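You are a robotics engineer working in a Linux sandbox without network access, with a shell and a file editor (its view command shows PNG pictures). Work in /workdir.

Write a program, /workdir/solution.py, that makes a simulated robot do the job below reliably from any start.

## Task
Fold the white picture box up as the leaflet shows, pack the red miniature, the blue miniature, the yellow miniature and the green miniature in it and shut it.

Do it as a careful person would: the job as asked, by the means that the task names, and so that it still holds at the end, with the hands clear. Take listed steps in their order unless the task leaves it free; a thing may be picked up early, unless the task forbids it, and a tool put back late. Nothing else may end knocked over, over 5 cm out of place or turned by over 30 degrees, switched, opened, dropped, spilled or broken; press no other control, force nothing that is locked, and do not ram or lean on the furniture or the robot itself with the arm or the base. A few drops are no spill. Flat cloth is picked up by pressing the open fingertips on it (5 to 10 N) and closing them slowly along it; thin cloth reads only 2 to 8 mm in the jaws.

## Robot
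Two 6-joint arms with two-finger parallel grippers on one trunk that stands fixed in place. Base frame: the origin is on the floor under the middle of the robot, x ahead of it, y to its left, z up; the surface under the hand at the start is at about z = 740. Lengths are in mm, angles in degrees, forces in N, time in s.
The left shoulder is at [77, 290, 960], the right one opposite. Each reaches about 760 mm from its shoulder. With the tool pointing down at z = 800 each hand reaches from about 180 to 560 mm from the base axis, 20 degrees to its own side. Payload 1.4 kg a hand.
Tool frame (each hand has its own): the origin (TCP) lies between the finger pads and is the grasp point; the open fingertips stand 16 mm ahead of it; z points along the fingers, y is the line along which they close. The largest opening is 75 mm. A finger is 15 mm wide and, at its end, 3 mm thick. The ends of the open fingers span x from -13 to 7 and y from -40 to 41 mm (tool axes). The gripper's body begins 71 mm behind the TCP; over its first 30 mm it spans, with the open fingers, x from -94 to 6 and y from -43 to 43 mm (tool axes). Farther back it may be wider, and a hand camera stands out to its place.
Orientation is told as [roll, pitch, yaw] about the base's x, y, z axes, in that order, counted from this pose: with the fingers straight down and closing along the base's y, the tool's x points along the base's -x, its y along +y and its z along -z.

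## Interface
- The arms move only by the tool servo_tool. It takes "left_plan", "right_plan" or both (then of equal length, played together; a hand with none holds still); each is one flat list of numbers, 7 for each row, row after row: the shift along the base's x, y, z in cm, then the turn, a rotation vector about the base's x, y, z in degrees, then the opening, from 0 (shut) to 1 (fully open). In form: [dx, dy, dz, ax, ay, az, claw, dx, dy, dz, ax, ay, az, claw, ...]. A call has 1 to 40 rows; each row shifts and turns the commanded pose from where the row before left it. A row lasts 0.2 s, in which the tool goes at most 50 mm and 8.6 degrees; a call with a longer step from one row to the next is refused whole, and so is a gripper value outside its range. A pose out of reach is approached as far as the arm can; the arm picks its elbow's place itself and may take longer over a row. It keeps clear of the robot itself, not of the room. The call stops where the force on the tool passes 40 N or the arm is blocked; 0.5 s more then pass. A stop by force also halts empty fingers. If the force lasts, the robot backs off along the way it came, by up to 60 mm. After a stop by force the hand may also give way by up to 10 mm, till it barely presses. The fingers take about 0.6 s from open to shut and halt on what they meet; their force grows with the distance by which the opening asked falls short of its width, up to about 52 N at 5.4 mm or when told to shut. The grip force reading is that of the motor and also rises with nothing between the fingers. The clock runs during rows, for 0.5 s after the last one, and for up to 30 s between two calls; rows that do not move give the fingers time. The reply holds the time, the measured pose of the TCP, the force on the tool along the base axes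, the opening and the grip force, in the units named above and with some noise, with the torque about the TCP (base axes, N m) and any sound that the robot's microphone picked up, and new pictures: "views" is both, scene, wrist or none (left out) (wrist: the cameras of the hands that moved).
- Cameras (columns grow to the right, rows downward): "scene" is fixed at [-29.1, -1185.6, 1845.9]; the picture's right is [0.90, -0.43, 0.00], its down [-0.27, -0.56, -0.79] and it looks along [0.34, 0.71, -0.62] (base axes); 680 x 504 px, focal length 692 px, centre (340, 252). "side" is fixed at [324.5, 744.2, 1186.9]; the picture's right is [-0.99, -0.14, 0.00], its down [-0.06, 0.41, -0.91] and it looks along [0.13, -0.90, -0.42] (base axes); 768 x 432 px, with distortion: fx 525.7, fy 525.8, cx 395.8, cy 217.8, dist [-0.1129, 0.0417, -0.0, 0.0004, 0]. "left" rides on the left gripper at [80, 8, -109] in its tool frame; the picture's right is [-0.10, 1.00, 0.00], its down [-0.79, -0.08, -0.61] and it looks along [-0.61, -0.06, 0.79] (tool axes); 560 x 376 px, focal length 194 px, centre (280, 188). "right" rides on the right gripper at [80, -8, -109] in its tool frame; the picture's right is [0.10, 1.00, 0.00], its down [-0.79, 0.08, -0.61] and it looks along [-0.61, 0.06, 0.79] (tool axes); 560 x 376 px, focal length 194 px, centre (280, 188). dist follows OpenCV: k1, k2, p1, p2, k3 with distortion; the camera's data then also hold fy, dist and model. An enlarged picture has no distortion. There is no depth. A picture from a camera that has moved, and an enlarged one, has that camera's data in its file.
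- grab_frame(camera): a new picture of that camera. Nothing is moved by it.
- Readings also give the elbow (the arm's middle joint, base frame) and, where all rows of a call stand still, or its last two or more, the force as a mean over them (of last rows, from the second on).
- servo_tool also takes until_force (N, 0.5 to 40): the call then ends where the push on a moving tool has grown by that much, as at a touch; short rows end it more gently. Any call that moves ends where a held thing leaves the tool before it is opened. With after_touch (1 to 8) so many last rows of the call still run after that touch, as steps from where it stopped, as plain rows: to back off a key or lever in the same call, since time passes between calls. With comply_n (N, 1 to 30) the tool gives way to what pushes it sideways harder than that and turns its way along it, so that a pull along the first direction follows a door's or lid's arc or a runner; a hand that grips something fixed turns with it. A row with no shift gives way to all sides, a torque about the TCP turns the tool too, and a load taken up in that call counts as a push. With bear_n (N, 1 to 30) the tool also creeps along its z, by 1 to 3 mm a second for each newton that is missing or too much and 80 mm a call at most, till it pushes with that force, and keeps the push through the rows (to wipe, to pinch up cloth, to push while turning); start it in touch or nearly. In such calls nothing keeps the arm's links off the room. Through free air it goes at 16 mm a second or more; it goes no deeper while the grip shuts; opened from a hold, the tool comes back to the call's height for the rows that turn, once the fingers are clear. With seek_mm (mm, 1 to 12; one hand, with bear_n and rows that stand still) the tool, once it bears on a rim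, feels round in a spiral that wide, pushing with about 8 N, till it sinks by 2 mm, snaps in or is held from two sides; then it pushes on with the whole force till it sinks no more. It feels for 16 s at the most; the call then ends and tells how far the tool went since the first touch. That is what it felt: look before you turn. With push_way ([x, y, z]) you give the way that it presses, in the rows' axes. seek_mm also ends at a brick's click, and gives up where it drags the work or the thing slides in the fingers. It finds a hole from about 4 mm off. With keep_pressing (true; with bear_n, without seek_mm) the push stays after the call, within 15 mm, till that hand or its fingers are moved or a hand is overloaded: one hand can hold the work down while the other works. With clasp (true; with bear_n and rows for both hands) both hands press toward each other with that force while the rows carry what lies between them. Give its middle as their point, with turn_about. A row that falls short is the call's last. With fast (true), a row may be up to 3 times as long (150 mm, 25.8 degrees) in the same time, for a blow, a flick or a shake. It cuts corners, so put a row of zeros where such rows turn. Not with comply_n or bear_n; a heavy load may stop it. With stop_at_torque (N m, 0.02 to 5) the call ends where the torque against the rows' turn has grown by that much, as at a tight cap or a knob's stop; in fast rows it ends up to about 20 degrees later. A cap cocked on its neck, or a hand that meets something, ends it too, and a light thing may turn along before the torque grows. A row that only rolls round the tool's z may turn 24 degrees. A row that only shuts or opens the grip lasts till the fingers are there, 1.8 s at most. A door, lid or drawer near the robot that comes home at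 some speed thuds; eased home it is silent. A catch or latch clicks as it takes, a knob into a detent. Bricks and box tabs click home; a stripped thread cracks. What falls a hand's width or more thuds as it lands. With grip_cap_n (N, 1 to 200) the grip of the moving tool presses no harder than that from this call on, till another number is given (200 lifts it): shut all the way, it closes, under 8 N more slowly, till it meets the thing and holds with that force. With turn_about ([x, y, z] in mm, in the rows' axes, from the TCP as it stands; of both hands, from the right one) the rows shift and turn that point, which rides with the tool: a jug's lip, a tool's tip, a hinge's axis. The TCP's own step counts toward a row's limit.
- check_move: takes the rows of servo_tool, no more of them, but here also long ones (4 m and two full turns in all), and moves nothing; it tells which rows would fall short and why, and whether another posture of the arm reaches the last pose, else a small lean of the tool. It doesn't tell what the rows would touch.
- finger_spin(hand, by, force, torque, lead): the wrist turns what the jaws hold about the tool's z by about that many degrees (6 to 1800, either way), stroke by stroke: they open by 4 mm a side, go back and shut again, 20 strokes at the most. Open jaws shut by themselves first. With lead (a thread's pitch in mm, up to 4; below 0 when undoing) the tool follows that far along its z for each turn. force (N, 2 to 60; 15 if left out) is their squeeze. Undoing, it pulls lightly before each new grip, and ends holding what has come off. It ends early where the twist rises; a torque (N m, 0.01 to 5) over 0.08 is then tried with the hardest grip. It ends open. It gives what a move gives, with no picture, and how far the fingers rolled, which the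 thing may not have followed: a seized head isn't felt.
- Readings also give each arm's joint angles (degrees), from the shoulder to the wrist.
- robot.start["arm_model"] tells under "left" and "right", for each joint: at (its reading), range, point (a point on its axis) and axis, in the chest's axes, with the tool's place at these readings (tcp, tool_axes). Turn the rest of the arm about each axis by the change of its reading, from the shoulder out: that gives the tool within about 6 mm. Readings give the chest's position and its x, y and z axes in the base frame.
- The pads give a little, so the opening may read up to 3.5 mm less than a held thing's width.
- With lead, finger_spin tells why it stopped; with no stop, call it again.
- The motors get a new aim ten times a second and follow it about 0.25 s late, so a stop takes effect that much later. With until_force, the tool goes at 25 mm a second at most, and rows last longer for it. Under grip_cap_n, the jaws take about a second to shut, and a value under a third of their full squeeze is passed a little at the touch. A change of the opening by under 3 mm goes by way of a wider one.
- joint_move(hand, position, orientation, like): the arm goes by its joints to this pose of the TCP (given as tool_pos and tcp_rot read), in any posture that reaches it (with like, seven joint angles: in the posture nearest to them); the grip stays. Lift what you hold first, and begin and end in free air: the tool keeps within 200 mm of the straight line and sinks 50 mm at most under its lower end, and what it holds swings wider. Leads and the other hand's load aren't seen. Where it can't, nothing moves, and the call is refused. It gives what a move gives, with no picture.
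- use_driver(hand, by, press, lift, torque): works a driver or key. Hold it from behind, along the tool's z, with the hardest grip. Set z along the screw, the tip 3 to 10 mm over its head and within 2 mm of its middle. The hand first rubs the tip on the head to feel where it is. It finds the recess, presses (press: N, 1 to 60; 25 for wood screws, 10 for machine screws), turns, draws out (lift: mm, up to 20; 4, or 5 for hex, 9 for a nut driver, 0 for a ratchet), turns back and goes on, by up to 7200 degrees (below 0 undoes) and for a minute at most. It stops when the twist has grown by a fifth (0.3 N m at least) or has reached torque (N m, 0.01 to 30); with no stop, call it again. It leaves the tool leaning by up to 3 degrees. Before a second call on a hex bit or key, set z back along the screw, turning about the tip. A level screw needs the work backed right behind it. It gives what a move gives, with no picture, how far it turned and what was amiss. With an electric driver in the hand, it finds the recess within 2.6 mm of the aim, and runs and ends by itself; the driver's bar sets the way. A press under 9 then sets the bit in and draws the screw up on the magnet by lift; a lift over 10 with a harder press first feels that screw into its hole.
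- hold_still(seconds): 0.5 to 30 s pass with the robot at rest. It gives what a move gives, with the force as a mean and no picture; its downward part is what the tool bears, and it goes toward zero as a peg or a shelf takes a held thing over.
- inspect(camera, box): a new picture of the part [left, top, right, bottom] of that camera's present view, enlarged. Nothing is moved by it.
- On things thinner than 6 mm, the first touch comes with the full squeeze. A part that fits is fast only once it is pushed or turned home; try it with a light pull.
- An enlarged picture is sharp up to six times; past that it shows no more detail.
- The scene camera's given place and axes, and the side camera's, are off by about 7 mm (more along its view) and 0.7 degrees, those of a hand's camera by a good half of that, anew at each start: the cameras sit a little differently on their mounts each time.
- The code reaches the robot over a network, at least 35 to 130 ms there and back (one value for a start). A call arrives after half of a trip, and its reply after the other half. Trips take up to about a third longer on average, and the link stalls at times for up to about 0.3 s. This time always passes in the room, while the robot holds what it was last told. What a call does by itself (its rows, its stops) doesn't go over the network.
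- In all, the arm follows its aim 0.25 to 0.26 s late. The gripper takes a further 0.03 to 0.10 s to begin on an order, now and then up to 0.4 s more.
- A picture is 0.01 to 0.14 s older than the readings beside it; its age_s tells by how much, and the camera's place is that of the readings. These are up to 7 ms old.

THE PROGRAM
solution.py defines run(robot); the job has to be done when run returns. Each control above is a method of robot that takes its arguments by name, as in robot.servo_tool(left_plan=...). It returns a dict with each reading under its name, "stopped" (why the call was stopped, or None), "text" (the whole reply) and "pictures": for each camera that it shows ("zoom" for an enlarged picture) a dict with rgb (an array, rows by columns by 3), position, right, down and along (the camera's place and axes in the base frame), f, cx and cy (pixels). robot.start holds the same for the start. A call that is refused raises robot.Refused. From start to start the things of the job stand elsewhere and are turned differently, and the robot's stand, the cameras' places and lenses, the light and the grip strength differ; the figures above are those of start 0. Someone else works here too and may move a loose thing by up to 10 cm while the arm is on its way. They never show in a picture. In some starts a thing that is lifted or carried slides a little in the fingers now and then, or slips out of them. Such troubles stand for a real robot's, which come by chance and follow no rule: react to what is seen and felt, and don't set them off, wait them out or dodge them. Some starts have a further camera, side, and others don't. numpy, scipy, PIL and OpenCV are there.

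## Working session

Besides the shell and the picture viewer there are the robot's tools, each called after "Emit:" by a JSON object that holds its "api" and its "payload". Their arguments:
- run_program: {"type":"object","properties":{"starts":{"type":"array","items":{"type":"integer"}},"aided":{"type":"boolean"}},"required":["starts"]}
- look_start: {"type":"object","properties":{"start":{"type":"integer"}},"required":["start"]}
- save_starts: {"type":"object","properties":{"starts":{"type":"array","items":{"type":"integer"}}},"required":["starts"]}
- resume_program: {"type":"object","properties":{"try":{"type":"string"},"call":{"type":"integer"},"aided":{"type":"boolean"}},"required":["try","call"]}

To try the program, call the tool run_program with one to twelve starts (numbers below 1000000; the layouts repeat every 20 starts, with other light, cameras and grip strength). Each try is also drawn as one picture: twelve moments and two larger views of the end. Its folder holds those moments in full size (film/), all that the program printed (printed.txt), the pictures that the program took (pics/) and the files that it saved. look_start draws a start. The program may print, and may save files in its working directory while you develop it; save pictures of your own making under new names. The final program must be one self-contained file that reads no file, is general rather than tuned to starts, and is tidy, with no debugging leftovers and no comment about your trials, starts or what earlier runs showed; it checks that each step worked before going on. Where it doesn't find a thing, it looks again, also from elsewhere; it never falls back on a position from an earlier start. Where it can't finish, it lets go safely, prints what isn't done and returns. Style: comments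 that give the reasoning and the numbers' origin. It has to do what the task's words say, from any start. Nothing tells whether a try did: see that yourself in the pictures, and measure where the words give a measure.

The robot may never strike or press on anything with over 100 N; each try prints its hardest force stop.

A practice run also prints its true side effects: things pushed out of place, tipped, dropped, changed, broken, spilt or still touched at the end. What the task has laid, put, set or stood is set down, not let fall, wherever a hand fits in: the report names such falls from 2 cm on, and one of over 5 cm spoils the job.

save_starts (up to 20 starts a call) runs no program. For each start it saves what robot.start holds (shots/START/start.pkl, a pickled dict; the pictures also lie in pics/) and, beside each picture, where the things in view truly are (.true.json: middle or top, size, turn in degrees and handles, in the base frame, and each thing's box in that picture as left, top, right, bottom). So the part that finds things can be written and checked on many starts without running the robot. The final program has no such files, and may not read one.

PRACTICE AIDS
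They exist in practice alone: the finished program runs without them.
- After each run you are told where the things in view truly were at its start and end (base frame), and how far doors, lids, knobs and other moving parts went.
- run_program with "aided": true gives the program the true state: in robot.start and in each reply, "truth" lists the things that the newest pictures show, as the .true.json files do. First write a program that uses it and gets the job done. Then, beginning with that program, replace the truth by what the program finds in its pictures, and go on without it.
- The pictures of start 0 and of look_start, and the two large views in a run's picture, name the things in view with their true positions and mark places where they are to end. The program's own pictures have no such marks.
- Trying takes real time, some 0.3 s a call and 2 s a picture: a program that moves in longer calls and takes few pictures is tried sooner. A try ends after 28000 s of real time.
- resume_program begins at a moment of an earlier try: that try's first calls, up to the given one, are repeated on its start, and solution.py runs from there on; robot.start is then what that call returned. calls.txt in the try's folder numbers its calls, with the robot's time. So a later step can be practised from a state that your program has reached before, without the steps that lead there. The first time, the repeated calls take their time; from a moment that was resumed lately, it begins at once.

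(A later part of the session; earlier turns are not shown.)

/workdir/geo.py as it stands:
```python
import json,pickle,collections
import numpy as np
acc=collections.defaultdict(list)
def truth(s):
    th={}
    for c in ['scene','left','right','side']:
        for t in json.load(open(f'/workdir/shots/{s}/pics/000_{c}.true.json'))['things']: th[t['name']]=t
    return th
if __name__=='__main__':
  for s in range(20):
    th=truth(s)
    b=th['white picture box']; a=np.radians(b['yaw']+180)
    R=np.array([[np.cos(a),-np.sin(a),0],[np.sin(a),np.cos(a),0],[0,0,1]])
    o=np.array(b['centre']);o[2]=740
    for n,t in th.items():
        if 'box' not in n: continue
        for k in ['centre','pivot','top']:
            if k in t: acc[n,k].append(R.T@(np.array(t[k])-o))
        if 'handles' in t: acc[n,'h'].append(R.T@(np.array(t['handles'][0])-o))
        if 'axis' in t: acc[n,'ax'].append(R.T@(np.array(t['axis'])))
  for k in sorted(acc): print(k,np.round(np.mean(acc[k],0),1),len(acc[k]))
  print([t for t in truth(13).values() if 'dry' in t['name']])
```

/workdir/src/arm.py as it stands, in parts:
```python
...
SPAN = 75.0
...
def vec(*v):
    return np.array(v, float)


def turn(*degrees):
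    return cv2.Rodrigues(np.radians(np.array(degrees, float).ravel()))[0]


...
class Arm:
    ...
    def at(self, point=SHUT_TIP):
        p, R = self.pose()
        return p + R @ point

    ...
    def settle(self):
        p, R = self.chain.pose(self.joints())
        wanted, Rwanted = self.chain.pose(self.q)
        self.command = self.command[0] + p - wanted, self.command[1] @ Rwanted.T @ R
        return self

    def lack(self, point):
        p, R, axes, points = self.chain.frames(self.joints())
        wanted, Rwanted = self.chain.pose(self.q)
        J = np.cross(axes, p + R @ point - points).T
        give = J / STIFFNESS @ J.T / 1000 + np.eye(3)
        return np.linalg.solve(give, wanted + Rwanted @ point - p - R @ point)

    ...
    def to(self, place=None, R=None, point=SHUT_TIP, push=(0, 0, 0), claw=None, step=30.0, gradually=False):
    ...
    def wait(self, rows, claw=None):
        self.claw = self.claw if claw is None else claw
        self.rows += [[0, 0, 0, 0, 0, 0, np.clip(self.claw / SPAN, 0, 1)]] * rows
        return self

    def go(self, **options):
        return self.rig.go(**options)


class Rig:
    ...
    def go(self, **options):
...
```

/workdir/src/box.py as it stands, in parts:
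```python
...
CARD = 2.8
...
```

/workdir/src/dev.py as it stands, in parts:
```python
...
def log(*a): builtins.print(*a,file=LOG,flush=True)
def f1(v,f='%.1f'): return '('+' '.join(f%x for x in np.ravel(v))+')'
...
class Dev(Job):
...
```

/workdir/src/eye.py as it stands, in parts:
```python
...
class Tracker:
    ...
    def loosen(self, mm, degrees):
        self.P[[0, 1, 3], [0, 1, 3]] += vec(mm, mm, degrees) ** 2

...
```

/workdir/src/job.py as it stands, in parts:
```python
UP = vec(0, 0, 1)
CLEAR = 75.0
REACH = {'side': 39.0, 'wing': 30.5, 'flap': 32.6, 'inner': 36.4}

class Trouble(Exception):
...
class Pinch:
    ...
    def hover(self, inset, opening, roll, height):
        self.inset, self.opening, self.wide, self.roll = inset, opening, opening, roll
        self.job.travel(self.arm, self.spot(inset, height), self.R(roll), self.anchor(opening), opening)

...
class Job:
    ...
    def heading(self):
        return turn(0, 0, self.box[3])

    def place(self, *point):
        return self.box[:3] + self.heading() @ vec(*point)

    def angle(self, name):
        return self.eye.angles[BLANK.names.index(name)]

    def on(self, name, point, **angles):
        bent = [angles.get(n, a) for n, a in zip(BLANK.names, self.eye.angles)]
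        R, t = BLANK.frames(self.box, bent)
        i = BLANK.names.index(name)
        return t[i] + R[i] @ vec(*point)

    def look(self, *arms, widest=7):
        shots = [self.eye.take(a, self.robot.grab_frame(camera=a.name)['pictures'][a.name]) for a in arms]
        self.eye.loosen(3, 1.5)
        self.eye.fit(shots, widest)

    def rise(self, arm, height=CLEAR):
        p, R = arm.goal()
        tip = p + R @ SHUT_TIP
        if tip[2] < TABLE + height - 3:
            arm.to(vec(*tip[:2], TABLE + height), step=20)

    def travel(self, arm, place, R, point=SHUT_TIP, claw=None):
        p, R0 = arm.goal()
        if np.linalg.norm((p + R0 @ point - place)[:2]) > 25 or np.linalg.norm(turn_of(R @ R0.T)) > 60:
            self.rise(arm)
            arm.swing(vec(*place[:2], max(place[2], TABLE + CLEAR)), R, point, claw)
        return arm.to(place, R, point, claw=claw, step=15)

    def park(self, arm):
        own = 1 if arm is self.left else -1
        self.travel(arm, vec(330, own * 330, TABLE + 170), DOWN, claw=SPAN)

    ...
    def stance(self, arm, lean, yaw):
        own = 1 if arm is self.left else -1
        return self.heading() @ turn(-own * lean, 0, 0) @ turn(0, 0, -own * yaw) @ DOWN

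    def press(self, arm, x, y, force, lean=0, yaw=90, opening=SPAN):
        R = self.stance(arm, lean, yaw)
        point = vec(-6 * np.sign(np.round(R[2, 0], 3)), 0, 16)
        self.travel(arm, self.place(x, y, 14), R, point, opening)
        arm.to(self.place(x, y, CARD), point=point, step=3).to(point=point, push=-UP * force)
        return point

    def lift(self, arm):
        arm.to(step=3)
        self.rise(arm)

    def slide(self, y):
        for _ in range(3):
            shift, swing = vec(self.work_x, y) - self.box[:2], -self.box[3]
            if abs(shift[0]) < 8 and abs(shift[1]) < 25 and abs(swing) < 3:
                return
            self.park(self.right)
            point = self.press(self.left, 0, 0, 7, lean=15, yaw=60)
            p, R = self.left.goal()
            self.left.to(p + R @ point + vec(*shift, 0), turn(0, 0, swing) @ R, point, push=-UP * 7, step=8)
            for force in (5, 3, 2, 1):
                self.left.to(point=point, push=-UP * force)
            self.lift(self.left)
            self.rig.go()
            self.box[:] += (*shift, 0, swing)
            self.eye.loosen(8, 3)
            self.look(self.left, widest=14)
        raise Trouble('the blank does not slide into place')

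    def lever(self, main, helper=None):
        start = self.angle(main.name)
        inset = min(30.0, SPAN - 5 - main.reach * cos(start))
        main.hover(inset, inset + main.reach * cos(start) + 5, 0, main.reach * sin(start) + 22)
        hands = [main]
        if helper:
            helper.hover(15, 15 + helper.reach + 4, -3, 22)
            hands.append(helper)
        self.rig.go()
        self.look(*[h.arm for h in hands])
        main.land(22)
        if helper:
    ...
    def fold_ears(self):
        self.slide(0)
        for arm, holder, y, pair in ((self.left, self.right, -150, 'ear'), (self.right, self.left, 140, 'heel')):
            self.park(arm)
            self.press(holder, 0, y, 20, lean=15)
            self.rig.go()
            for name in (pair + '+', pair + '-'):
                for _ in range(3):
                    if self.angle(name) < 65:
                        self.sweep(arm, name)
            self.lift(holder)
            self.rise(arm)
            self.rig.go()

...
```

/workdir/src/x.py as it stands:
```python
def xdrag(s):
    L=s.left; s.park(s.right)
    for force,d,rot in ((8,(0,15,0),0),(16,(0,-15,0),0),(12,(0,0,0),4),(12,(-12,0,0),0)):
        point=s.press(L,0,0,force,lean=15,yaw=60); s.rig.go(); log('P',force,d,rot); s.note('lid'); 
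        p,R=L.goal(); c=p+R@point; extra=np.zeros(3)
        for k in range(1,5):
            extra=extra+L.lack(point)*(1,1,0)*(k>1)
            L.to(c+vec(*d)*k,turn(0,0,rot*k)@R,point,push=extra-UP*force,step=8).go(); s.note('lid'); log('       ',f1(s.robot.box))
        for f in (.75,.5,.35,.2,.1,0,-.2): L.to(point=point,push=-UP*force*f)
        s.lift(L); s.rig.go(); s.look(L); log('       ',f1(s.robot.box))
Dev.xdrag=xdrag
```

Emit:
{"api": "resume_program", "payload": {"try": "039_start4", "call": 9, "aided": true}}

```text
start 4: the program ran to its end; ended at 56 s after 48 calls; force stops 0; side effects: none; picture: runs/040_start4/film.png
truly, at the start (base frame, mm): white picture box middle [328.0, 4.0, 741.0], turned 170.0 degrees; red miniature middle [573.0, -113.0, 754.0], turned 85.0 degrees; white picture box inside top [327.0, 3.0, 743.0], turned 170.0 degrees; blue miniature middle [585.0, -31.0, 754.0], turned 80.0 degrees; yellow miniature middle [596.0, 50.0, 754.0], turned 83.0 degrees; green miniature middle [607.0, 131.0, 754.0], turned 79.0 degrees; white picture box back wall middle [308.0, -110.0, 741.0], turned to -0.0 degrees (shut 90.0, open 0.0); white picture box inner wall middle [355.0, 164.0, 741.0], turned to 0.0 degrees (shut 90.0, open 0.0); white picture box wall top middle [351.0, 142.0, 741.0], turned to 0.0 degrees (shut 90.0, open 0.0); white picture box front wall middle [347.0, 119.0, 741.0], turned to -0.0 degrees (shut 90.0, open 0.0); white picture box left back ear middle [417.0, -128.0, 741.0], turned to 0.0 degrees (shut 90.0, open 0.0); white picture box lid middle [289.0, -220.0, 741.0], turned to 0.0 degrees (shut 90.0, open 0.0); white picture box right back ear middle [199.0, -91.0, 741.0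], turned to 0.0 degrees (shut 90.0, open 0.0); white picture box right front ear middle [238.0, 139.0, 741.0], turned to 0.0 degrees (shut 90.0, open 0.0); white picture box left front ear middle [457.0, 101.0, 741.0], turned to 0.0 degrees (shut 90.0, open 0.0); white picture box left lid wing middle [389.0, -239.0, 741.0], turned to 0.0 degrees (shut 90.0, open 0.0)
truly, at the end (base frame, mm): white picture box middle [307.0, 4.0, 741.0], turned 171.0 degrees; red miniature middle [573.0, -113.0, 754.0], turned 85.0 degrees; white picture box inside top [306.0, 2.0, 743.0], turned 171.0 degrees; blue miniature middle [585.0, -31.0, 754.0], turned 80.0 degrees; yellow miniature middle [596.0, 50.0, 754.0], turned 83.0 degrees; green miniature middle [607.0, 131.0, 754.0], turned 79.0 degrees; white picture box right side middle [197.0, 20.0, 742.0], turned to 0.3 degrees (shut 90.0, open 0.0); white picture box front wall middle [324.0, 119.0, 742.0], turned to 0.4 degrees (shut 90.0, open 0.0); white picture box back wall middle [289.0, -111.0, 741.0], turned to 0.0 degrees (shut 90.0, open 0.0); white picture box left side middle [417.0, -13.0, 742.0], turned to 0.4 degrees (shut 90.0, open 0.0); white picture box wall top middle [328.0, 141.0, 742.0], turned to -0.0 degrees (shut 90.0, open 0.0); white picture box right front ear middle [215.0, 137.0, 742.0], turned to 0.2 degrees (shut 90.0, open 0.0); white picture box right back ear middle [180.0, -94.0, 742.0], turned to 0.5 degrees (shut 90.0, open 0.0); white picture box inner wall middle [331.0, 163.0, 742.0], turned to -0.0 degrees (shut 90.0, open 0.0); white picture box left front ear middle [434.0, 103.0, 742.0], turned to 0.4 degrees (shut 90.0, open 0.0); white picture box left back ear middle [399.0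, -127.0, 742.0], turned to 0.5 degrees (shut 90.0, open 0.0)
truly, parts that move: white picture box back wall turns from 90 (shut) to 0 (open) degrees: -0 at the start, -0 to 0.1 on the way, 0 at the end; white picture box inner wall turns from 90 (shut) to 0 (open) degrees: 0 at the start, 0 to 0 on the way, -0 at the end; white picture box wall top turns from 90 (shut) to 0 (open) degrees: 0 at the start, 0 to 0 on the way, -0 at the end; white picture box front wall turns from 90 (shut) to 0 (open) degrees: -0 at the start, -0 to 0.5 on the way, 0.4 at the end; white picture box left back ear turns from 90 (shut) to 0 (open) degrees: 0 at the start, 0 to 0.6 on the way, 0.5 at the end; white picture box lid turns from 90 (shut) to 0 (open) degrees: 0 at the start, 0 to 0 on the way, 0 at the end; white picture box right back ear turns from 90 (shut) to 0 (open) degrees: 0 at the start, 0 to 0.5 on the way, 0.5 at the end; white picture box right front ear turns from 90 (shut) to 0 (open) degrees: 0 at the start, 0 to 0.3 on the way, 0.2 at the end
```

```bash
cd /workdir && ./lg 4; ls $(./last 4); head -12 $(./last 4)/calls.txt
```

```text
== xdrag #9
P 8 (0, 15, 0) 0
    lid=0 o74.9/75.0 g0 e (1 0 2) push (0 0 -8) F (1 -1 11)
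    lid=0 o74.6/75.0 g0 e (2 -13 3) push (0 0 -8) F (1 -5 7)
        (328.0 4.0 741.0 -10.0 0.0)
    lid=0 o74.9/75.0 g0 e (6 -10 2) push (0 2 -8) F (1 -4 9)
        (332.0 16.0 741.0 -10.0 0.0)
    lid=0 o74.9/75.0 g0 e (7 -4 1) push (0 3 -8) F (2 -5 5)
        (334.0 31.0 741.0 -9.0 0.0)
    lid=0 o74.9/75.0 g0 e (5 -1 1) push (-1 4 -8) F (3 -7 6)
        (333.0 44.0 741.0 -9.0 0.0)
  jump (6.5 39.5 1.1)
v000 #21 l 286/304 (329 47 740 -8) off (-4 3 1) 
        (333.0 44.0 741.0 -9.0 0.0)
P 16 (0, -15, 0) 0
    lid=0 o74.6/75.0 g0 e (1 0 -0) push (0 0 -16) F (-2 1 18)
    lid=0 o74.6/75.0 g0 e (-3 12 -1) push (0 0 -16) F (-4 4 18)
        (333.0 44.0 741.0 -9.0 0.0)
    lid=0 o74.9/75.0 g0 e (-4 25 -2) push (-0 -2 -16) F (-3 6 18)
        (333.0 44.0 741.0 -9.0 0.0)
    lid=0 o74.9/75.0 g0 e (-5 29 -2) push (-1 -5 -16) F (-2 11 16)
        (333.0 37.0 741.0 -9.0 0.0)
    lid=0 o74.9/75.0 g0 e (-1 2 0) push (-2 -9 -16) F (-4 10 16)
        (334.0 5.0 741.0 -10.0 0.0)
  jump (1.0 -40.0 -1.0)
v001 #33 l 268/274 (329 8 740 -9) off (-5 4 1) 
        (334.0 4.0 741.0 -10.0 0.0)
P 12 (0, 0, 0) 4
    lid=0 o74.6/75.0 g0 e (0 1 1) push (0 0 -12) F (-2 0 14)
    lid=0 o74.6/75.0 g0 e (2 -1 1) push (0 0 -12) F (2 -4 11)
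        (334.0 4.0 741.0 -10.0 0.0)
    lid=0 o74.6/75.0 g0 e (3 -3 1) push (-0 0 -12) F (1 -4 10)
        (334.0 4.0 741.0 -10.0 0.0)
    lid=0 o74.6/75.0 g0 e (4 -5 1) push (-0 0 -12) F (2 -4 10)
        (334.0 4.0 741.0 -10.0 0.0)
    lid=0 o74.9/75.0 g0 e (5 -6 1) push (-1 1 -12) F (-0 -3 9)
        (334.0 4.0 741.0 -10.0 0.0)
v002 #45 l 329/342 (330 8 740 -9) off (-4 4 1) 
        (334.0 4.0 741.0 -10.0 0.0)
P 12 (-12, 0, 0) 0
    lid=0 o74.6/75.0 g0 e (-1 0 1) push (0 0 -12) F (1 -2 15)
    lid=0 o74.9/75.0 g0 e (9 1 0) push (0 0 -12) F (3 -2 10)
        (334.0 4.0 741.0 -10.0 0.0)
    lid=0 o74.9/75.0 g0 e (19 2 -2) push (-1 -0 -12) F (3 -1 10)
        (334.0 4.0 741.0 -10.0 0.0)
    lid=0 o74.9/75.0 g0 e (17 -0 -1) push (-4 -0 -12) F (8 -2 9)
        (324.0 3.0 741.0 -10.0 0.0)
    lid=0 o74.9/75.0 g0 e (7 -2 0) push (-6 -0 -12) F (7 -3 9)
        (308.0 4.0 741.0 -9.0 0.0)
  jump (-27.0 0.0 1.0)
v003 #57 l 251/255 (301 7 740 -7) off (-6 3 2) 
        (307.0 4.0 741.0 -9.0 0.0)
== end #57
calls.txt
ck_end.pkl
ck_xdrag.pkl
film
film.png
log.txt
pics
printed.txt
rec.pkl
solution.py
v000.jpg
v001.jpg
v002.jpg
v003.jpg
1 2.4 s servo_tool
2 2.5 s grab_frame
3 2.6 s grab_frame
4 5.1 s servo_tool
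5 5.2 s grab_frame
6 5.2 s grab_frame
7 9.7 s servo_tool
8 9.8 s grab_frame
9 9.9 s grab_frame
10 16.2 s servo_tool
11 16.2 s inspect
12 17.2 s servo_tool
```

```bash
cd /workdir
python3 - <<'E'
s=open('src/job.py').read()
i=s.index("    def slide(self, y)"); j=s.index("    def lever(")
s=s[:i]+'''    def slide(self, y):
        goal = vec(self.work_x, y, self.box[2], 0)
        for _ in range(4):
            if (np.abs(goal - self.box) < (7, 25, 9, 3)).all():
                return
            spots = {self.left: vec(0, 40, CARD), self.right: vec(0, -170, CARD)}
            points = {arm: self.press(arm, *spot[:2], 7, lean=15, opening=0, square=False) for arm, spot in spots.items()}
            self.rig.go()
            start, extra = self.box.copy(), {arm: np.zeros(3) for arm in spots}
            ways = {arm: goal[:3] + spot - self.place(*spot) for arm, spot in spots.items()}
            legs = int(max(np.linalg.norm(way) for way in ways.values()) / 60) + 1
            for share in [*(np.arange(1, legs + 1) / legs), 1, 1]:
                self.box[:] = start + (goal - start) * share
                for arm, spot in spots.items():
                    drag = ways[arm] / max(4, np.linalg.norm(ways[arm])) * 3.8
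                    arm.to(self.place(*spot), point=points[arm], push=drag + extra[arm] - UP * 7, step=10)
                self.rig.go()
                for arm in spots:
                    extra[arm] = np.clip(extra[arm] + arm.lack(points[arm]) * (1, 1, 0), -4, 4)
            for arm in spots:
                arm.to(point=points[arm], push=-UP * 7)
                self.lift(arm)
                arm.wait(1, claw=SPAN)
            self.rig.go()
            self.eye.loosen(8, 3)
            self.look(self.left, self.right, widest=14)
        raise Trouble('the blank does not slide into place')

'''+s[j:]
s=s.replace('''    def press(self, arm, x, y, force, lean=0, yaw=90, opening=SPAN):
        R = self.stance(arm, lean, yaw)''','''    def press(self, arm, x, y, force, lean=0, yaw=90, opening=SPAN, square=True):
        R = self.stance(arm, lean, yaw)
        if not square:
            R = self.heading().T @ R''')
open('src/job.py','w').write(s)
E
rm src/x.py; ./mk 4 039 fold_far_side
```

```text
resume try 039_start4 call 9
dry ok
== fold_far_side #9
== fold_near_side #68
== fold_ears #120
== end #149
```

Emit:
{"api": "resume_program", "payload": {"try": "039_start4", "call": 9, "aided": true}}

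```text
start 4: the program ran to its end; ended at 47 s after 28 calls; force stops 0; side effects: none; picture: runs/041_start4/film.png
truly, at the start (base frame, mm): white picture box middle [328.0, 4.0, 741.0], turned 170.0 degrees; red miniature middle [573.0, -113.0, 754.0], turned 85.0 degrees; white picture box inside top [327.0, 3.0, 743.0], turned 170.0 degrees; blue miniature middle [585.0, -31.0, 754.0], turned 80.0 degrees; yellow miniature middle [596.0, 50.0, 754.0], turned 83.0 degrees; green miniature middle [607.0, 131.0, 754.0], turned 79.0 degrees; white picture box back wall middle [308.0, -110.0, 741.0], turned to -0.0 degrees (shut 90.0, open 0.0); white picture box inner wall middle [355.0, 164.0, 741.0], turned to 0.0 degrees (shut 90.0, open 0.0); white picture box wall top middle [351.0, 142.0, 741.0], turned to 0.0 degrees (shut 90.0, open 0.0); white picture box front wall middle [347.0, 119.0, 741.0], turned to -0.0 degrees (shut 90.0, open 0.0); white picture box left back ear middle [417.0, -128.0, 741.0], turned to 0.0 degrees (shut 90.0, open 0.0); white picture box lid middle [289.0, -220.0, 741.0], turned to 0.0 degrees (shut 90.0, open 0.0); white picture box right back ear middle [199.0, -91.0, 741.0], turned to 0.0 degrees (shut 90.0, open 0.0); white picture box right front ear middle [238.0, 139.0, 741.0], turned to 0.0 degrees (shut 90.0, open 0.0); white picture box left front ear middle [457.0, 101.0, 741.0], turned to 0.0 degrees (shut 90.0, open 0.0); white picture box left lid wing middle [389.0, -239.0, 741.0], turned to 0.0 degrees (shut 90.0, open 0.0)
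truly, at the end (base frame, mm): white picture box middle [351.0, -5.0, 741.0], turned 176.0 degrees; red miniature middle [573.0, -113.0, 754.0], turned 85.0 degrees; white picture box inside top [351.0, -6.0, 743.0], turned 176.0 degrees; blue miniature middle [585.0, -31.0, 754.0], turned 80.0 degrees; yellow miniature middle [596.0, 50.0, 754.0], turned 83.0 degrees; green miniature middle [607.0, 131.0, 754.0], turned 79.0 degrees; white picture box back wall middle [344.0, -121.0, 741.0], turned to 0.0 degrees (shut 90.0, open 0.0); white picture box lid middle [337.0, -231.0, 741.0], turned to -0.0 degrees (shut 90.0, open 0.0); white picture box front wall middle [359.0, 111.0, 742.0], turned to 0.0 degrees (shut 90.0, open 0.0); white picture box wall top middle [360.0, 134.0, 742.0], turned to -0.0 degrees (shut 90.0, open 0.0); white picture box right side middle [240.0, 3.0, 742.0], turned to 0.1 degrees (shut 90.0, open 0.0); white picture box left lid wing middle [438.0, -241.0, 742.0], turned to 0.2 degrees (shut 90.0, open 0.0); white picture box left back ear middle [454.0, -127.0, 742.0], turned to 0.0 degrees (shut 90.0, open 0.0); white picture box right lid wing middle [235.0, -227.0, 742.0], turned to 0.2 degrees (shut 90.0, open 0.0); white picture box left side middle [462.0, -12.0, 742.0], turned to 0.1 degrees (shut 90.0, open 0.0); white picture box inner wall middle [362.0, 157.0, 742.0], turned to -0.0 degrees (shut 90.0, open 0.0)
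truly, parts that move: white picture box back wall turns from 90 (shut) to 0 (open) degrees: -0 at the start, -0 to -0 on the way, 0 at the end; white picture box inner wall turns from 90 (shut) to 0 (open) degrees: 0 at the start, 0 to 0 on the way, -0 at the end; white picture box wall top turns from 90 (shut) to 0 (open) degrees: 0 at the start, 0 to 0 on the way, -0 at the end; white picture box front wall turns from 90 (shut) to 0 (open) degrees: -0 at the start, -0 to -0 on the way, 0 at the end; white picture box left back ear turns from 90 (shut) to 0 (open) degrees: 0 at the start, 0 to 0 on the way, 0 at the end; white picture box lid turns from 90 (shut) to 0 (open) degrees: 0 at the start, 0 to 0 on the way, -0 at the end; white picture box right back ear turns from 90 (shut) to 0 (open) degrees: 0 at the start, 0 to 0 on the way, 0 at the end; white picture box right front ear turns from 90 (shut) to 0 (open) degrees: 0 at the start, 0 to 0 on the way, 0 at the end
```

```bash
cd /workdir && ./lg 4
```

```text
== fold_far_side #9
v001 #16 lr 368/426 (346 1 740 -5) off (-5 5 2) 
v003 #23 lr 370/423 (347 1 740 -4) off (-5 5 1) 
v005 #30 lr 377/426 (347 -0 740 -3) off (-5 5 2) 
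v007 #37 lr 380/437 (347 -0 740 -2) off (-4 5 2) 
CRASH Trouble('the blank does not slide into place') [('run', 906), ('fold_far_side', 790), ('slide', 709)]
== end #37
```

```bash
cd /workdir && cat > src/x.py <<'E'
def xdrag(s):
    L=s.left; s.park(s.right); sg=1
    for force,lean,op,step,roll in ((7,15,0,10,0),(7,15,0,2,0),(7,15,0,30,0),(15,15,0,10,0),(4,15,0,10,0),(8,0,75,10,0),(8,0,0,10,0),(8,0,20,10,20),(8,-20,0,10,0)):
        R=s.heading()@turn(0,-roll,0)@s.heading().T@s.stance(L,lean,90); point=vec(-6*np.sign(np.round(R[2,0],3)),-np.sign(np.round(R[2,1],3))*op/2,16)
        s.travel(L,s.place(0,60,14),R,point,op); L.to(s.place(0,60,CARD),point=point,step=3).to(point=point,push=-UP*force).go()
        c=s.place(0,60,CARD); h0=L.at(point); d=vec(0,-sg,0); sg=-sg
        L.to(c+d*10,point=point,push=d*.55*force-UP*force,step=step).go(); s.robot.inspect(camera='left',box=[0,0,560,376]); b1=s.robot.box.copy(); h1=L.at(point)
        L.to(c+d*60,point=point,push=d*.55*force-UP*force,step=step).go(); s.robot.inspect(camera='left',box=[0,0,560,376]); b2=s.robot.box.copy(); h2=L.at(point)
        log('P',force,'lean',lean,'op',op,'step',step,'roll',roll,'hand %.0f %.0f card %.0f ratio %.2f'%((h1-h0)@d,(h2-h1)@d,(b2-b1)[:3]@d,((b2-b1)[:3]@d)/((h2-h1)@d+1e-6)),f1(s.rig.reply['left_force'],'%.0f'))
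        s.box[[0,1,3]]=b2[[0,1,3]]+(s.off if s.off is not None else 0); s.lift(L); s.rig.go()
Dev.xdrag=xdrag
STEPS=['calibrate','xdrag']
E
./mk 5 >/dev/null
```

```text
(no output)
```

Emit:
{"api": "run_program", "payload": {"starts": [4,9,12], "aided": true}}

```text
start 4: the program ran to its end; ended at 90 s after 63 calls; force stops 0; side effects: none; picture: runs/042_start4/film.png
truly, at the start (base frame, mm): white picture box middle [328.0, 4.0, 741.0], turned 170.0 degrees; red miniature middle [573.0, -113.0, 754.0], turned 85.0 degrees; white picture box inside top [327.0, 3.0, 743.0], turned 170.0 degrees; blue miniature middle [585.0, -31.0, 754.0], turned 80.0 degrees; yellow miniature middle [596.0, 50.0, 754.0], turned 83.0 degrees; green miniature middle [607.0, 131.0, 754.0], turned 79.0 degrees; white picture box back wall middle [308.0, -110.0, 741.0], turned to -0.0 degrees (shut 90.0, open 0.0); white picture box inner wall middle [355.0, 164.0, 741.0], turned to 0.0 degrees (shut 90.0, open 0.0); white picture box wall top middle [351.0, 142.0, 741.0], turned to 0.0 degrees (shut 90.0, open 0.0); white picture box front wall middle [347.0, 119.0, 741.0], turned to -0.0 degrees (shut 90.0, open 0.0); white picture box left back ear middle [417.0, -128.0, 741.0], turned to 0.0 degrees (shut 90.0, open 0.0); white picture box lid middle [289.0, -220.0, 741.0], turned to 0.0 degrees (shut 90.0, open 0.0); white picture box right back ear middle [199.0, -91.0, 741.0], turned to 0.0 degrees (shut 90.0, open 0.0); white picture box right front ear middle [238.0, 139.0, 741.0], turned to 0.0 degrees (shut 90.0, open 0.0); white picture box left front ear middle [457.0, 101.0, 741.0], turned to 0.0 degrees (shut 90.0, open 0.0);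 white picture box left lid wing middle [389.0, -239.0, 741.0], turned to 0.0 degrees (shut 90.0, open 0.0)
truly, at the end (base frame, mm): white picture box middle [334.0, 41.0, 741.0], turned 172.0 degrees; red miniature middle [573.0, -113.0, 754.0], turned 85.0 degrees; white picture box inside top [334.0, 39.0, 743.0], turned 172.0 degrees; blue miniature middle [585.0, -31.0, 754.0], turned 80.0 degrees; yellow miniature middle [596.0, 50.0, 754.0], turned 83.0 degrees; green miniature middle [607.0, 131.0, 754.0], turned 79.0 degrees; white picture box front wall middle [351.0, 156.0, 742.0], turned to 0.2 degrees (shut 90.0, open 0.0); white picture box wall top middle [354.0, 178.0, 742.0], turned to -0.0 degrees (shut 90.0, open 0.0); white picture box left side middle [444.0, 25.0, 742.0], turned to 0.3 degrees (shut 90.0, open 0.0); white picture box inner wall middle [357.0, 201.0, 742.0], turned to -0.0 degrees (shut 90.0, open 0.0); white picture box right side middle [224.0, 57.0, 742.0], turned to 0.4 degrees (shut 90.0, open 0.0); white picture box left front ear middle [461.0, 141.0, 742.0], turned to 0.0 degrees (shut 90.0, open 0.0); white picture box right front ear middle [241.0, 173.0, 742.0], turned to 0.0 degrees (shut 90.0, open 0.0); white picture box back wall middle [317.0, -74.0, 741.0], turned to 0.0 degrees (shut 90.0, open 0.0); white picture box lid flap middle [285.0, -290.0, 742.0], turned to 0.0 degrees (shut 90.0, open 0.0); white picture box left back ear middle [427.0, -90.0, 742.0], turned to 0.5 degrees (shut 90.0, open 0.0)
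truly, parts that move: white picture box back wall turns from 90 (shut) to 0 (open) degrees: -0 at the start, -0 to 0.1 on the way, 0 at the end; white picture box inner wall turns from 90 (shut) to 0 (open) degrees: 0 at the start, 0 to 0 on the way, -0 at the end; white picture box wall top turns from 90 (shut) to 0 (open) degrees: 0 at the start, 0 to 0 on the way, -0 at the end; white picture box front wall turns from 90 (shut) to 0 (open) degrees: -0 at the start, -0 to 0.3 on the way, 0.2 at the end; white picture box left back ear turns from 90 (shut) to 0 (open) degrees: 0 at the start, 0 to 0.5 on the way, 0.5 at the end; white picture box lid turns from 90 (shut) to 0 (open) degrees: 0 at the start, 0 to 0 on the way, 0 at the end; white picture box right back ear turns from 90 (shut) to 0 (open) degrees: 0 at the start, 0 to 0.1 on the way, 0.1 at the end; white picture box right front ear turns from 90 (shut) to 0 (open) degrees: 0 at the start, 0 to 0 on the way, 0 at the end

start 9: the program ran to its end; ended at 90 s after 63 calls; force stops 0; side effects: none; picture: runs/042_start9/film.png
truly, at the start (base frame, mm): white picture box middle [303.0, 6.0, 741.0], turned 178.0 degrees; red miniature middle [537.0, 141.0, 754.0], turned -91.0 degrees; white picture box inside top [303.0, 4.0, 743.0], turned 178.0 degrees; blue miniature middle [532.0, 59.0, 754.0], turned -96.0 degrees; yellow miniature middle [526.0, -22.0, 754.0], turned -93.0 degrees; green miniature middle [521.0, -104.0, 754.0], turned -97.0 degrees; white picture box front wall middle [306.0, 122.0, 741.0], turned to -0.0 degrees (shut 90.0, open 0.0); white picture box wall top middle [307.0, 145.0, 741.0], turned to 0.0 degrees (shut 90.0, open 0.0); white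 picture box inner wall middle [308.0, 167.0, 741.0], turned to 0.0 degrees (shut 90.0, open 0.0); white picture box left front ear middle [417.0, 120.0, 741.0], turned to 0.0 degrees (shut 90.0, open 0.0); white picture box right front ear middle [195.0, 126.0, 741.0], turned to 0.0 degrees (shut 90.0, open 0.0); white picture box left side middle [414.0, 2.0, 741.0], turned to 0.0 degrees (shut 90.0, open 0.0); white picture box right side middle [192.0, 9.0, 741.0], turned to 0.0 degrees (shut 90.0, open 0.0); white picture box back wall middle [299.0, -110.0, 741.0], turned to -0.0 degrees (shut 90.0, open 0.0); white picture box right back ear middle [188.0, -106.0, 741.0], turned to 0.0 degrees (shut 90.0, open 0.0); white picture box lid middle [296.0, -221.0, 741.0], turned to 0.0 degrees (shut 90.0, open 0.0)
truly, at the end (base frame, mm): white picture box middle [344.0, -57.0, 741.0], turned 176.0 degrees; red miniature middle [537.0, 141.0, 754.0], turned -91.0 degrees; white picture box inside top [344.0, -59.0, 743.0], turned 176.0 degrees; blue miniature middle [532.0, 59.0, 754.0], turned -96.0 degrees; yellow miniature middle [526.0, -22.0, 754.0], turned -93.0 degrees; green miniature middle [521.0, -104.0, 754.0], turned -97.0 degrees; white picture box front wall middle [352.0, 59.0, 742.0], turned to 0.6 degrees (shut 90.0, open 0.0); white picture box right side middle [233.0, -49.0, 742.0], turned to 0.6 degrees (shut 90.0, open 0.0); white picture box left side middle [455.0, -65.0, 742.0], turned to 0.6 degrees (shut 90.0, open 0.0); white picture box wall top middle [354.0, 82.0, 742.0], turned to -0.0 degrees (shut 90.0, open 0.0); white picture box back wall middle [336.0, -173.0, 741.0], turned to 0.0 degrees (shut 90.0, open 0.0); white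 picture box inner wall middle [356.0, 104.0, 742.0], turned to -0.0 degrees (shut 90.0, open 0.0); white picture box right front ear middle [242.0, 68.0, 742.0], turned to 0.2 degrees (shut 90.0, open 0.0); white picture box left front ear middle [463.0, 52.0, 742.0], turned to 0.0 degrees (shut 90.0, open 0.0); white picture box right back ear middle [226.0, -164.0, 742.0], turned to 0.5 degrees (shut 90.0, open 0.0); white picture box left back ear middle [447.0, -180.0, 742.0], turned to 0.4 degrees (shut 90.0, open 0.0)
truly, parts that move: white picture box front wall turns from 90 (shut) to 0 (open) degrees: -0 at the start, -0 to 0.6 on the way, 0.6 at the end; white picture box wall top turns from 90 (shut) to 0 (open) degrees: 0 at the start, 0 to 0 on the way, -0 at the end; white picture box inner wall turns from 90 (shut) to 0 (open) degrees: 0 at the start, 0 to 0 on the way, -0 at the end; white picture box left front ear turns from 90 (shut) to 0 (open) degrees: 0 at the start, 0 to 0.1 on the way, 0 at the end; white picture box right front ear turns from 90 (shut) to 0 (open) degrees: 0 at the start, 0 to 0.2 on the way, 0.2 at the end; white picture box left side turns from 90 (shut) to 0 (open) degrees: 0 at the start, 0 to 0.6 on the way, 0.6 at the end; white picture box right side turns from 90 (shut) to 0 (open) degrees: 0 at the start, 0 to 0.6 on the way, 0.6 at the end; white picture box back wall turns from 90 (shut) to 0 (open) degrees: -0 at the start, -0 to 0.2 on the way, 0 at the end

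start 12: the program ran to its end; ended at 87 s after 63 calls; force stops 0; side effects: none; picture: runs/042_start12/film.png
truly, at the start (base frame, mm): white picture box middle [334.0, 0.0, 741.0], turned 168.0 degrees; red miniature middle [590.0, 104.0, 754.0], turned -93.0 degrees; white picture box inside top [334.0, -1.0, 743.0], turned 168.0 degrees; blue miniature middle [582.0, 22.0, 754.0], turned -98.0 degrees; yellow miniature middle [574.0, -59.0, 754.0], turned -95.0 degrees; green miniature middle [566.0, -141.0, 754.0], turned -99.0 degrees; white picture box front wall middle [357.0, 114.0, 741.0], turned to -0.0 degrees (shut 90.0, open 0.0); white picture box wall top middle [362.0, 137.0, 741.0], turned to 0.0 degrees (shut 90.0, open 0.0); white picture box inner wall middle [366.0, 159.0, 741.0], turned to 0.0 degrees (shut 90.0, open 0.0); white picture box left back ear middle [420.0, -135.0, 741.0], turned to 0.0 degrees (shut 90.0, open 0.0); white picture box right front ear middle [249.0, 137.0, 741.0], turned to 0.0 degrees (shut 90.0, open 0.0); white picture box back wall middle [311.0, -114.0, 741.0], turned to -0.0 degrees (shut 90.0, open 0.0); white picture box left lid wing middle [388.0, -245.0, 741.0], turned to 0.0 degrees (shut 90.0, open 0.0); white picture box lid middle [289.0, -222.0, 741.0], turned to 0.0 degrees (shut 90.0, open 0.0); white picture box right side middle [225.0, 22.0, 741.0], turned to 0.0 degrees (shut 90.0, open 0.0); white picture box left front ear middle [466.0, 93.0, 741.0], turned to 0.0 degrees (shut 90.0, open 0.0)
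truly, at the end (base frame, mm): white picture box middle [344.0, 21.0, 741.0], turned 169.0 degrees; red miniature middle [590.0, 104.0, 754.0], turned -93.0 degrees; white picture box inside top [344.0, 20.0, 743.0], turned 169.0 degrees; blue miniature middle [582.0, 22.0, 754.0], turned -98.0 degrees; yellow miniature middle [574.0, -59.0, 754.0], turned -95.0 degrees; green miniature middle [566.0, -141.0, 754.0], turned -99.0 degrees; white picture box front wall middle [367.0, 135.0, 742.0], turned to 0.3 degrees (shut 90.0, open 0.0); white picture box wall top middle [371.0, 158.0, 742.0], turned to -0.0 degrees (shut 90.0, open 0.0); white picture box inner wall middle [375.0, 180.0, 742.0], turned to -0.0 degrees (shut 90.0, open 0.0); white picture box right side middle [235.0, 43.0, 742.0], turned to 0.4 degrees (shut 90.0, open 0.0); white picture box left side middle [453.0, 0.0, 742.0], turned to 0.4 degrees (shut 90.0, open 0.0); white picture box right front ear middle [258.0, 158.0, 742.0], turned to 0.1 degrees (shut 90.0, open 0.0); white picture box left front ear middle [476.0, 115.0, 742.0], turned to 0.0 degrees (shut 90.0, open 0.0); white picture box back wall middle [322.0, -93.0, 741.0], turned to 0.0 degrees (shut 90.0, open 0.0); white picture box lid flap middle [280.0, -306.0, 742.0], turned to 0.0 degrees (shut 90.0, open 0.0); white picture box right back ear middle [213.0, -71.0, 742.0], turned to 0.1 degrees (shut 90.0, open 0.0)
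truly, parts that move: white picture box front wall turns from 90 (shut) to 0 (open) degrees: -0 at the start, -0 to 0.3 on the way, 0.3 at the end; white picture box wall top turns from 90 (shut) to 0 (open) degrees: 0 at the start, 0 to 0 on the way, -0 at the end; white picture box inner wall turns from 90 (shut) to 0 (open) degrees: 0 at the start, 0 to 0 on the way, -0 at the end; white picture box left back ear turns from 90 (shut) to 0 (open) degrees: 0 at the start, 0 to 0.1 on the way, 0.1 at the end; white picture box right front ear turns from 90 (shut) to 0 (open) degrees: 0 at the start, 0 to 0.1 on the way, 0.1 at the end; white picture box back wall turns from 90 (shut) to 0 (open) degrees: -0 at the start, -0 to 0.1 on the way, 0 at the end; white picture box left lid wing turns from 90 (shut) to 0 (open) degrees: 0 at the start, 0 to 0 on the way, 0 at the end; white picture box lid turns from 90 (shut) to 0 (open) degrees: 0 at the start, 0 to 0 on the way, 0 at the end
```

```bash
cd /workdir && for s in 4 9 12; do ./lg $s 10; done
```

```text
P 7 lean 15 op 0 step 10 roll 0 hand 15 50 card 26 ratio 0.52 (-3 5 5)
P 7 lean 15 op 0 step 2 roll 0 hand 15 53 card 41 ratio 0.77 (2 -4 4)
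P 7 lean 15 op 0 step 30 roll 0 hand 17 48 card 21 ratio 0.44 (-5 6 7)
P 15 lean 15 op 0 step 10 roll 0 hand 28 55 card 50 ratio 0.90 (3 -8 12)
P 4 lean 15 op 0 step 10 roll 0 hand 15 51 card 9 ratio 0.18 (-2 3 1)
P 8 lean 0 op 75 step 10 roll 0 hand 18 53 card 31 ratio 0.58 (1 -5 5)
P 8 lean 0 op 0 step 10 roll 0 hand 16 55 card 38 ratio 0.69 (-3 6 5)
P 8 lean 0 op 20 step 10 roll 20 hand 20 49 card 40 ratio 0.81 (2 -6 5)
P 8 lean -20 op 0 step 10 roll 0 hand 16 52 card 35 ratio 0.67 (-3 9 10)
== end #63
P 7 lean 15 op 0 step 10 roll 0 hand 6 48 card 39 ratio 0.82 (-2 8 12)
P 7 lean 15 op 0 step 2 roll 0 hand 3 45 card 34 ratio 0.76 (-0 -6 8)
P 7 lean 15 op 0 step 30 roll 0 hand 4 47 card 39 ratio 0.82 (-3 8 13)
P 15 lean 15 op 0 step 10 roll 0 hand 7 44 card 35 ratio 0.80 (-1 -9 16)
P 4 lean 15 op 0 step 10 roll 0 hand 2 45 card 36 ratio 0.80 (-4 10 9)
P 8 lean 0 op 75 step 10 roll 0 hand 4 35 card 31 ratio 0.87 (0 -8 14)
P 8 lean 0 op 0 step 10 roll 0 hand 3 50 card 40 ratio 0.80 (-2 9 13)
P 8 lean 0 op 20 step 10 roll 20 hand 4 42 card 36 ratio 0.86 (-0 -6 8)
P 8 lean -20 op 0 step 10 roll 0 hand 2 49 card 42 ratio 0.85 (-4 9 18)
== end #63
P 7 lean 15 op 0 step 10 roll 0 hand 21 45 card 30 ratio 0.67 (-3 5 5)
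P 7 lean 15 op 0 step 2 roll 0 hand 15 55 card 37 ratio 0.67 (1 -3 4)
P 7 lean 15 op 0 step 30 roll 0 hand 13 50 card 23 ratio 0.46 (-3 5 2)
P 15 lean 15 op 0 step 10 roll 0 hand 29 53 card 46 ratio 0.87 (2 -7 11)
P 4 lean 15 op 0 step 10 roll 0 hand 14 49 card 16 ratio 0.32 (-4 5 3)
P 8 lean 0 op 75 step 10 roll 0 hand 18 55 card 26 ratio 0.47 (3 -4 3)
P 8 lean 0 op 0 step 10 roll 0 hand 17 49 card 41 ratio 0.84 (-2 7 5)
P 8 lean 0 op 20 step 10 roll 20 hand 18 51 card 43 ratio 0.84 (1 -6 5)
P 8 lean -20 op 0 step 10 roll 0 hand 9 54 card 42 ratio 0.78 (-6 10 10)
== end #63
```

```bash
cd /workdir
python3 - <<'E'
s=open('src/job.py').read()
i=s.index("    def press(self"); j=s.index("    def lever(")
s=s[:i]+'''    def press(self, spots, force, lean=15, opening=SPAN, square=True):
        for arm, spot in spots.items():
            R = self.stance(arm, lean, 90)
            self.travel(arm, self.place(*spot, 16), R if square else self.heading().T @ R, HEEL, opening)
        self.rig.go()
        for arm, spot in spots.items():
            arm.settle().to(self.place(*spot, CARD), point=HEEL, step=3).to(point=HEEL, push=-UP * force)
        self.rig.go()

    def lift(self, arm):
        arm.to(step=3)
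        self.rise(arm)

    def slide(self, y):
        goal = vec(self.work_x, y, self.box[2], 0)
        spots = {self.left: (0, 40), self.right: (0, -170)}
        for attempt in range(6):
            if (np.abs(goal - self.box) < (7, 25, 9, 3)).all():
                return
            self.press(spots, 13, opening=0, square=False)
            start = {arm: self.place(*spot, CARD) for arm, spot in spots.items()}
            ways = {arm: (goal[:3] + (*spot, CARD) - start[arm]) * 1.1 for arm, spot in spots.items()}
            extra = {arm: ways[arm] / max(4, np.linalg.norm(ways[arm])) * 6.5 for arm in spots}
            legs = int(max(np.linalg.norm(way) for way in ways.values()) / 60) + 1
            for share in [*(np.arange(1, legs + 1) / legs), 1, 1]:
                for arm in spots:
                    arm.to(start[arm] + ways[arm] * share, point=HEEL, push=extra[arm] - UP * 13, step=10)
                self.rig.go()
                for arm in spots:
                    extra[arm] = np.clip(extra[arm] + arm.lack(HEEL) * (1, 1, 0), -12, 12)
            for arm in spots:
                arm.to(point=HEEL, push=-UP * 13)
                self.lift(arm)
                arm.wait(1, claw=SPAN)
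            self.rig.go()
            self.box[:] = goal
            self.eye.loosen(8, 3)
            self.look(self.left, self.right, widest=14)
        raise Trouble('the blank does not slide into place')

'''+s[j:]
s=s.replace("CLEAR = 75.0","CLEAR = 75.0\nHEEL = vec(6, 0, 16)")
s=s.replace('''            self.press(holder, 0, y, 20, lean=15)
            self.rig.go()
''','''            self.press({holder: (0, y)}, 20)
''')
open('src/job.py','w').write(s)
E
rm src/x.py; ./mk 4 039 fold_far_side
```

```text
resume try 039_start4 call 9
dry ok
== fold_far_side #9
== fold_near_side #69
== fold_ears #121
== end #151
```

Emit:
{"api": "resume_program", "payload": {"try": "039_start4", "call": 9, "aided": true}}

```text
start 4: the program ran to its end; ended at 74 s after 48 calls; force stops 0; side effects: none; picture: runs/043_start4/film.png
truly, at the start (base frame, mm): white picture box middle [328.0, 4.0, 741.0], turned 170.0 degrees; red miniature middle [573.0, -113.0, 754.0], turned 85.0 degrees; white picture box inside top [327.0, 3.0, 743.0], turned 170.0 degrees; blue miniature middle [585.0, -31.0, 754.0], turned 80.0 degrees; yellow miniature middle [596.0, 50.0, 754.0], turned 83.0 degrees; green miniature middle [607.0, 131.0, 754.0], turned 79.0 degrees; white picture box back wall middle [308.0, -110.0, 741.0], turned to -0.0 degrees (shut 90.0, open 0.0); white picture box inner wall middle [355.0, 164.0, 741.0], turned to 0.0 degrees (shut 90.0, open 0.0); white picture box wall top middle [351.0, 142.0, 741.0], turned to 0.0 degrees (shut 90.0, open 0.0); white picture box front wall middle [347.0, 119.0, 741.0], turned to -0.0 degrees (shut 90.0, open 0.0); white picture box left back ear middle [417.0, -128.0, 741.0], turned to 0.0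 degrees (shut 90.0, open 0.0); white picture box lid middle [289.0, -220.0, 741.0], turned to 0.0 degrees (shut 90.0, open 0.0); white picture box right back ear middle [199.0, -91.0, 741.0], turned to 0.0 degrees (shut 90.0, open 0.0); white picture box right front ear middle [238.0, 139.0, 741.0], turned to 0.0 degrees (shut 90.0, open 0.0); white picture box left front ear middle [457.0, 101.0, 741.0], turned to 0.0 degrees (shut 90.0, open 0.0); white picture box left lid wing middle [389.0, -239.0, 741.0], turned to 0.0 degrees (shut 90.0, open 0.0)
truly, at the end (base frame, mm): white picture box middle [355.0, -5.0, 742.0], turned 175.0 degrees; red miniature middle [573.0, -113.0, 754.0], turned 85.0 degrees; white picture box inside top [355.0, -6.0, 743.0], turned 175.0 degrees; blue miniature middle [585.0, -31.0, 754.0], turned 80.0 degrees; yellow miniature middle [596.0, 50.0, 754.0], turned 83.0 degrees; green miniature middle [607.0, 131.0, 754.0], turned 79.0 degrees; white picture box back wall middle [346.0, -121.0, 742.0], turned to -0.0 degrees (shut 90.0, open 0.0); white picture box lid middle [337.0, -231.0, 741.0], turned to 0.0 degrees (shut 90.0, open 0.0); white picture box front wall middle [365.0, 111.0, 742.0], turned to 0.3 degrees (shut 90.0, open 0.0); white picture box wall top middle [366.0, 134.0, 742.0], turned to -0.0 degrees (shut 90.0, open 0.0); white picture box right side middle [245.0, 4.0, 742.0], turned to 0.2 degrees (shut 90.0, open 0.0); white picture box left lid wing middle [439.0, -242.0, 742.0], turned to 0.7 degrees (shut 90.0, open 0.0); white picture box left back ear middle [457.0, -129.0, 742.0], turned to 0.4 degrees (shut 90.0, open 0.0); white picture box right lid wing middle [236.0, -226.0, 742.0], turned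 to 0.3 degrees (shut 90.0, open 0.0); white picture box right back ear middle [236.0, -111.0, 742.0], turned to 0.3 degrees (shut 90.0, open 0.0); white picture box inner wall middle [368.0, 156.0, 742.0], turned to -0.0 degrees (shut 90.0, open 0.0)
truly, parts that move: white picture box back wall turns from 90 (shut) to 0 (open) degrees: -0 at the start, -0.1 to -0 on the way, -0 at the end; white picture box inner wall turns from 90 (shut) to 0 (open) degrees: 0 at the start, 0 to 0 on the way, -0 at the end; white picture box wall top turns from 90 (shut) to 0 (open) degrees: 0 at the start, 0 to 0 on the way, -0 at the end; white picture box front wall turns from 90 (shut) to 0 (open) degrees: -0 at the start, -0 to 0.4 on the way, 0.3 at the end; white picture box left back ear turns from 90 (shut) to 0 (open) degrees: 0 at the start, 0 to 0.4 on the way, 0.4 at the end; white picture box lid turns from 90 (shut) to 0 (open) degrees: 0 at the start, 0 to 0.1 on the way, 0 at the end; white picture box right back ear turns from 90 (shut) to 0 (open) degrees: 0 at the start, 0 to 0.3 on the way, 0.3 at the end; white picture box right front ear turns from 90 (shut) to 0 (open) degrees: 0 at the start, 0 to 0.2 on the way, 0.2 at the end
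```

```bash
cd /workdir && ./lg 4
```

```text
== fold_far_side #9
  jump (10.8 -4.1 -6.3)
v001 #17 lr 389/443 (352 -3 740 -6) off (-4 5 2) 
v003 #25 lr 372/418 (352 -1 740 -5) off (-5 5 1) 
v005 #33 lr 383/433 (353 -1 740 -4) off (-4 5 2) 
v007 #41 lr 378/427 (352 -0 740 -3) off (-4 5 2) 
v009 #49 lr 372/421 (351 0 740 -3) off (-5 5 2) 
v011 #57 lr 371/418 (351 -0 740 -3) off (-4 5 2) 
CRASH Trouble('the blank does not slide into place') [('run', 905), ('fold_far_side', 790), ('slide', 709)]
== end #57
```

```bash
cd /workdir
python3 - <<'E'
s=open('src/job.py').read()
i=s.index("    def slide(self"); j=s.index("    def lever(")
s=s[:i]+'''    def drag(self, goal):
        spots = {}
        for arm, y in ((self.left, 86), (self.right, -142)):
            spots[arm] = (-82 if self.place(-82, y, 0)[0] > 240 else 82, y)
        self.press(spots, 13, lean=18, opening=0, square=False)
        start = {arm: self.place(*spot, CARD) for arm, spot in spots.items()}
        ways = {arm: (goal[:3] + (*spot, CARD) - start[arm]) * 1.1 for arm, spot in spots.items()}
        extra = {arm: ways[arm] / max(4, np.linalg.norm(ways[arm])) * 6.5 for arm in spots}
        legs = int(max(np.linalg.norm(way) for way in ways.values()) / 60) + 1
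        for share in [*(np.arange(1, legs + 1) / legs), 1, 1]:
            for arm in spots:
                arm.to(start[arm] + ways[arm] * share, point=HEEL, push=extra[arm] - UP * 13, step=10)
            self.rig.go()
            for arm in spots:
                extra[arm] = np.clip(extra[arm] + arm.lack(HEEL) * (1, 1, 0), -12, 12)
        for arm in spots:
            arm.to(point=HEEL, push=-UP * 13)
            self.lift(arm)
            arm.wait(1, claw=SPAN)
        self.rig.go()
        self.box[:] = goal
        self.eye.loosen(8, 3)
        self.look(self.left, self.right, widest=14)

    def carry(self, goal):
        self.park(self.right)
        arm, hand = self.left, Pinch(self, self.left, 'side+', 0, 15)
        def wall(height):
            return self.on('side+', (91.5 + height, 0, CARD / 2))
        self.travel(arm, wall(55), hand.R(self.angle('side+') - 90), claw=36).go()
        self.look(arm)
        arm.settle().to(wall(14), hand.R(self.angle('side+') - 90), step=8).wait(1, claw=0).go()
        self.box[:] = goal
        arm.to(wall(14), hand.R(self.angle('side+') - 90), step=12).wait(1, claw=30)
        self.rise(arm)
        arm.wait(1, claw=SPAN).go()
        self.eye.loosen(5, 2)
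        self.look(arm, widest=10)

    def slide(self, y):
        goal = vec(self.work_x, y, self.box[2], 0)
        for _ in range(6):
            if (np.abs(goal - self.box) < (8, 25, 9, 4)).all():
                return
            self.carry(goal) if self.angle('side+') > 65 else self.drag(goal)
        raise Trouble('the blank does not slide into place')

'''+s[j:]
open('src/job.py','w').write(s)
E
./mk 4 039 fold_far_side
cat > /tmp/alld.sh <<'E'
cd /workdir; ./mk 0 >/dev/null; for s in $(seq 0 19); do python3 dry.py $s >/dev/null 2>&1; echo -n "$s: "; grep CRASH /tmp/dry/log.txt || echo ok; done
E
```

```text
resume try 039_start4 call 9
dry ok
== fold_far_side #9
== fold_near_side #69
== fold_ears #121
== end #151
```

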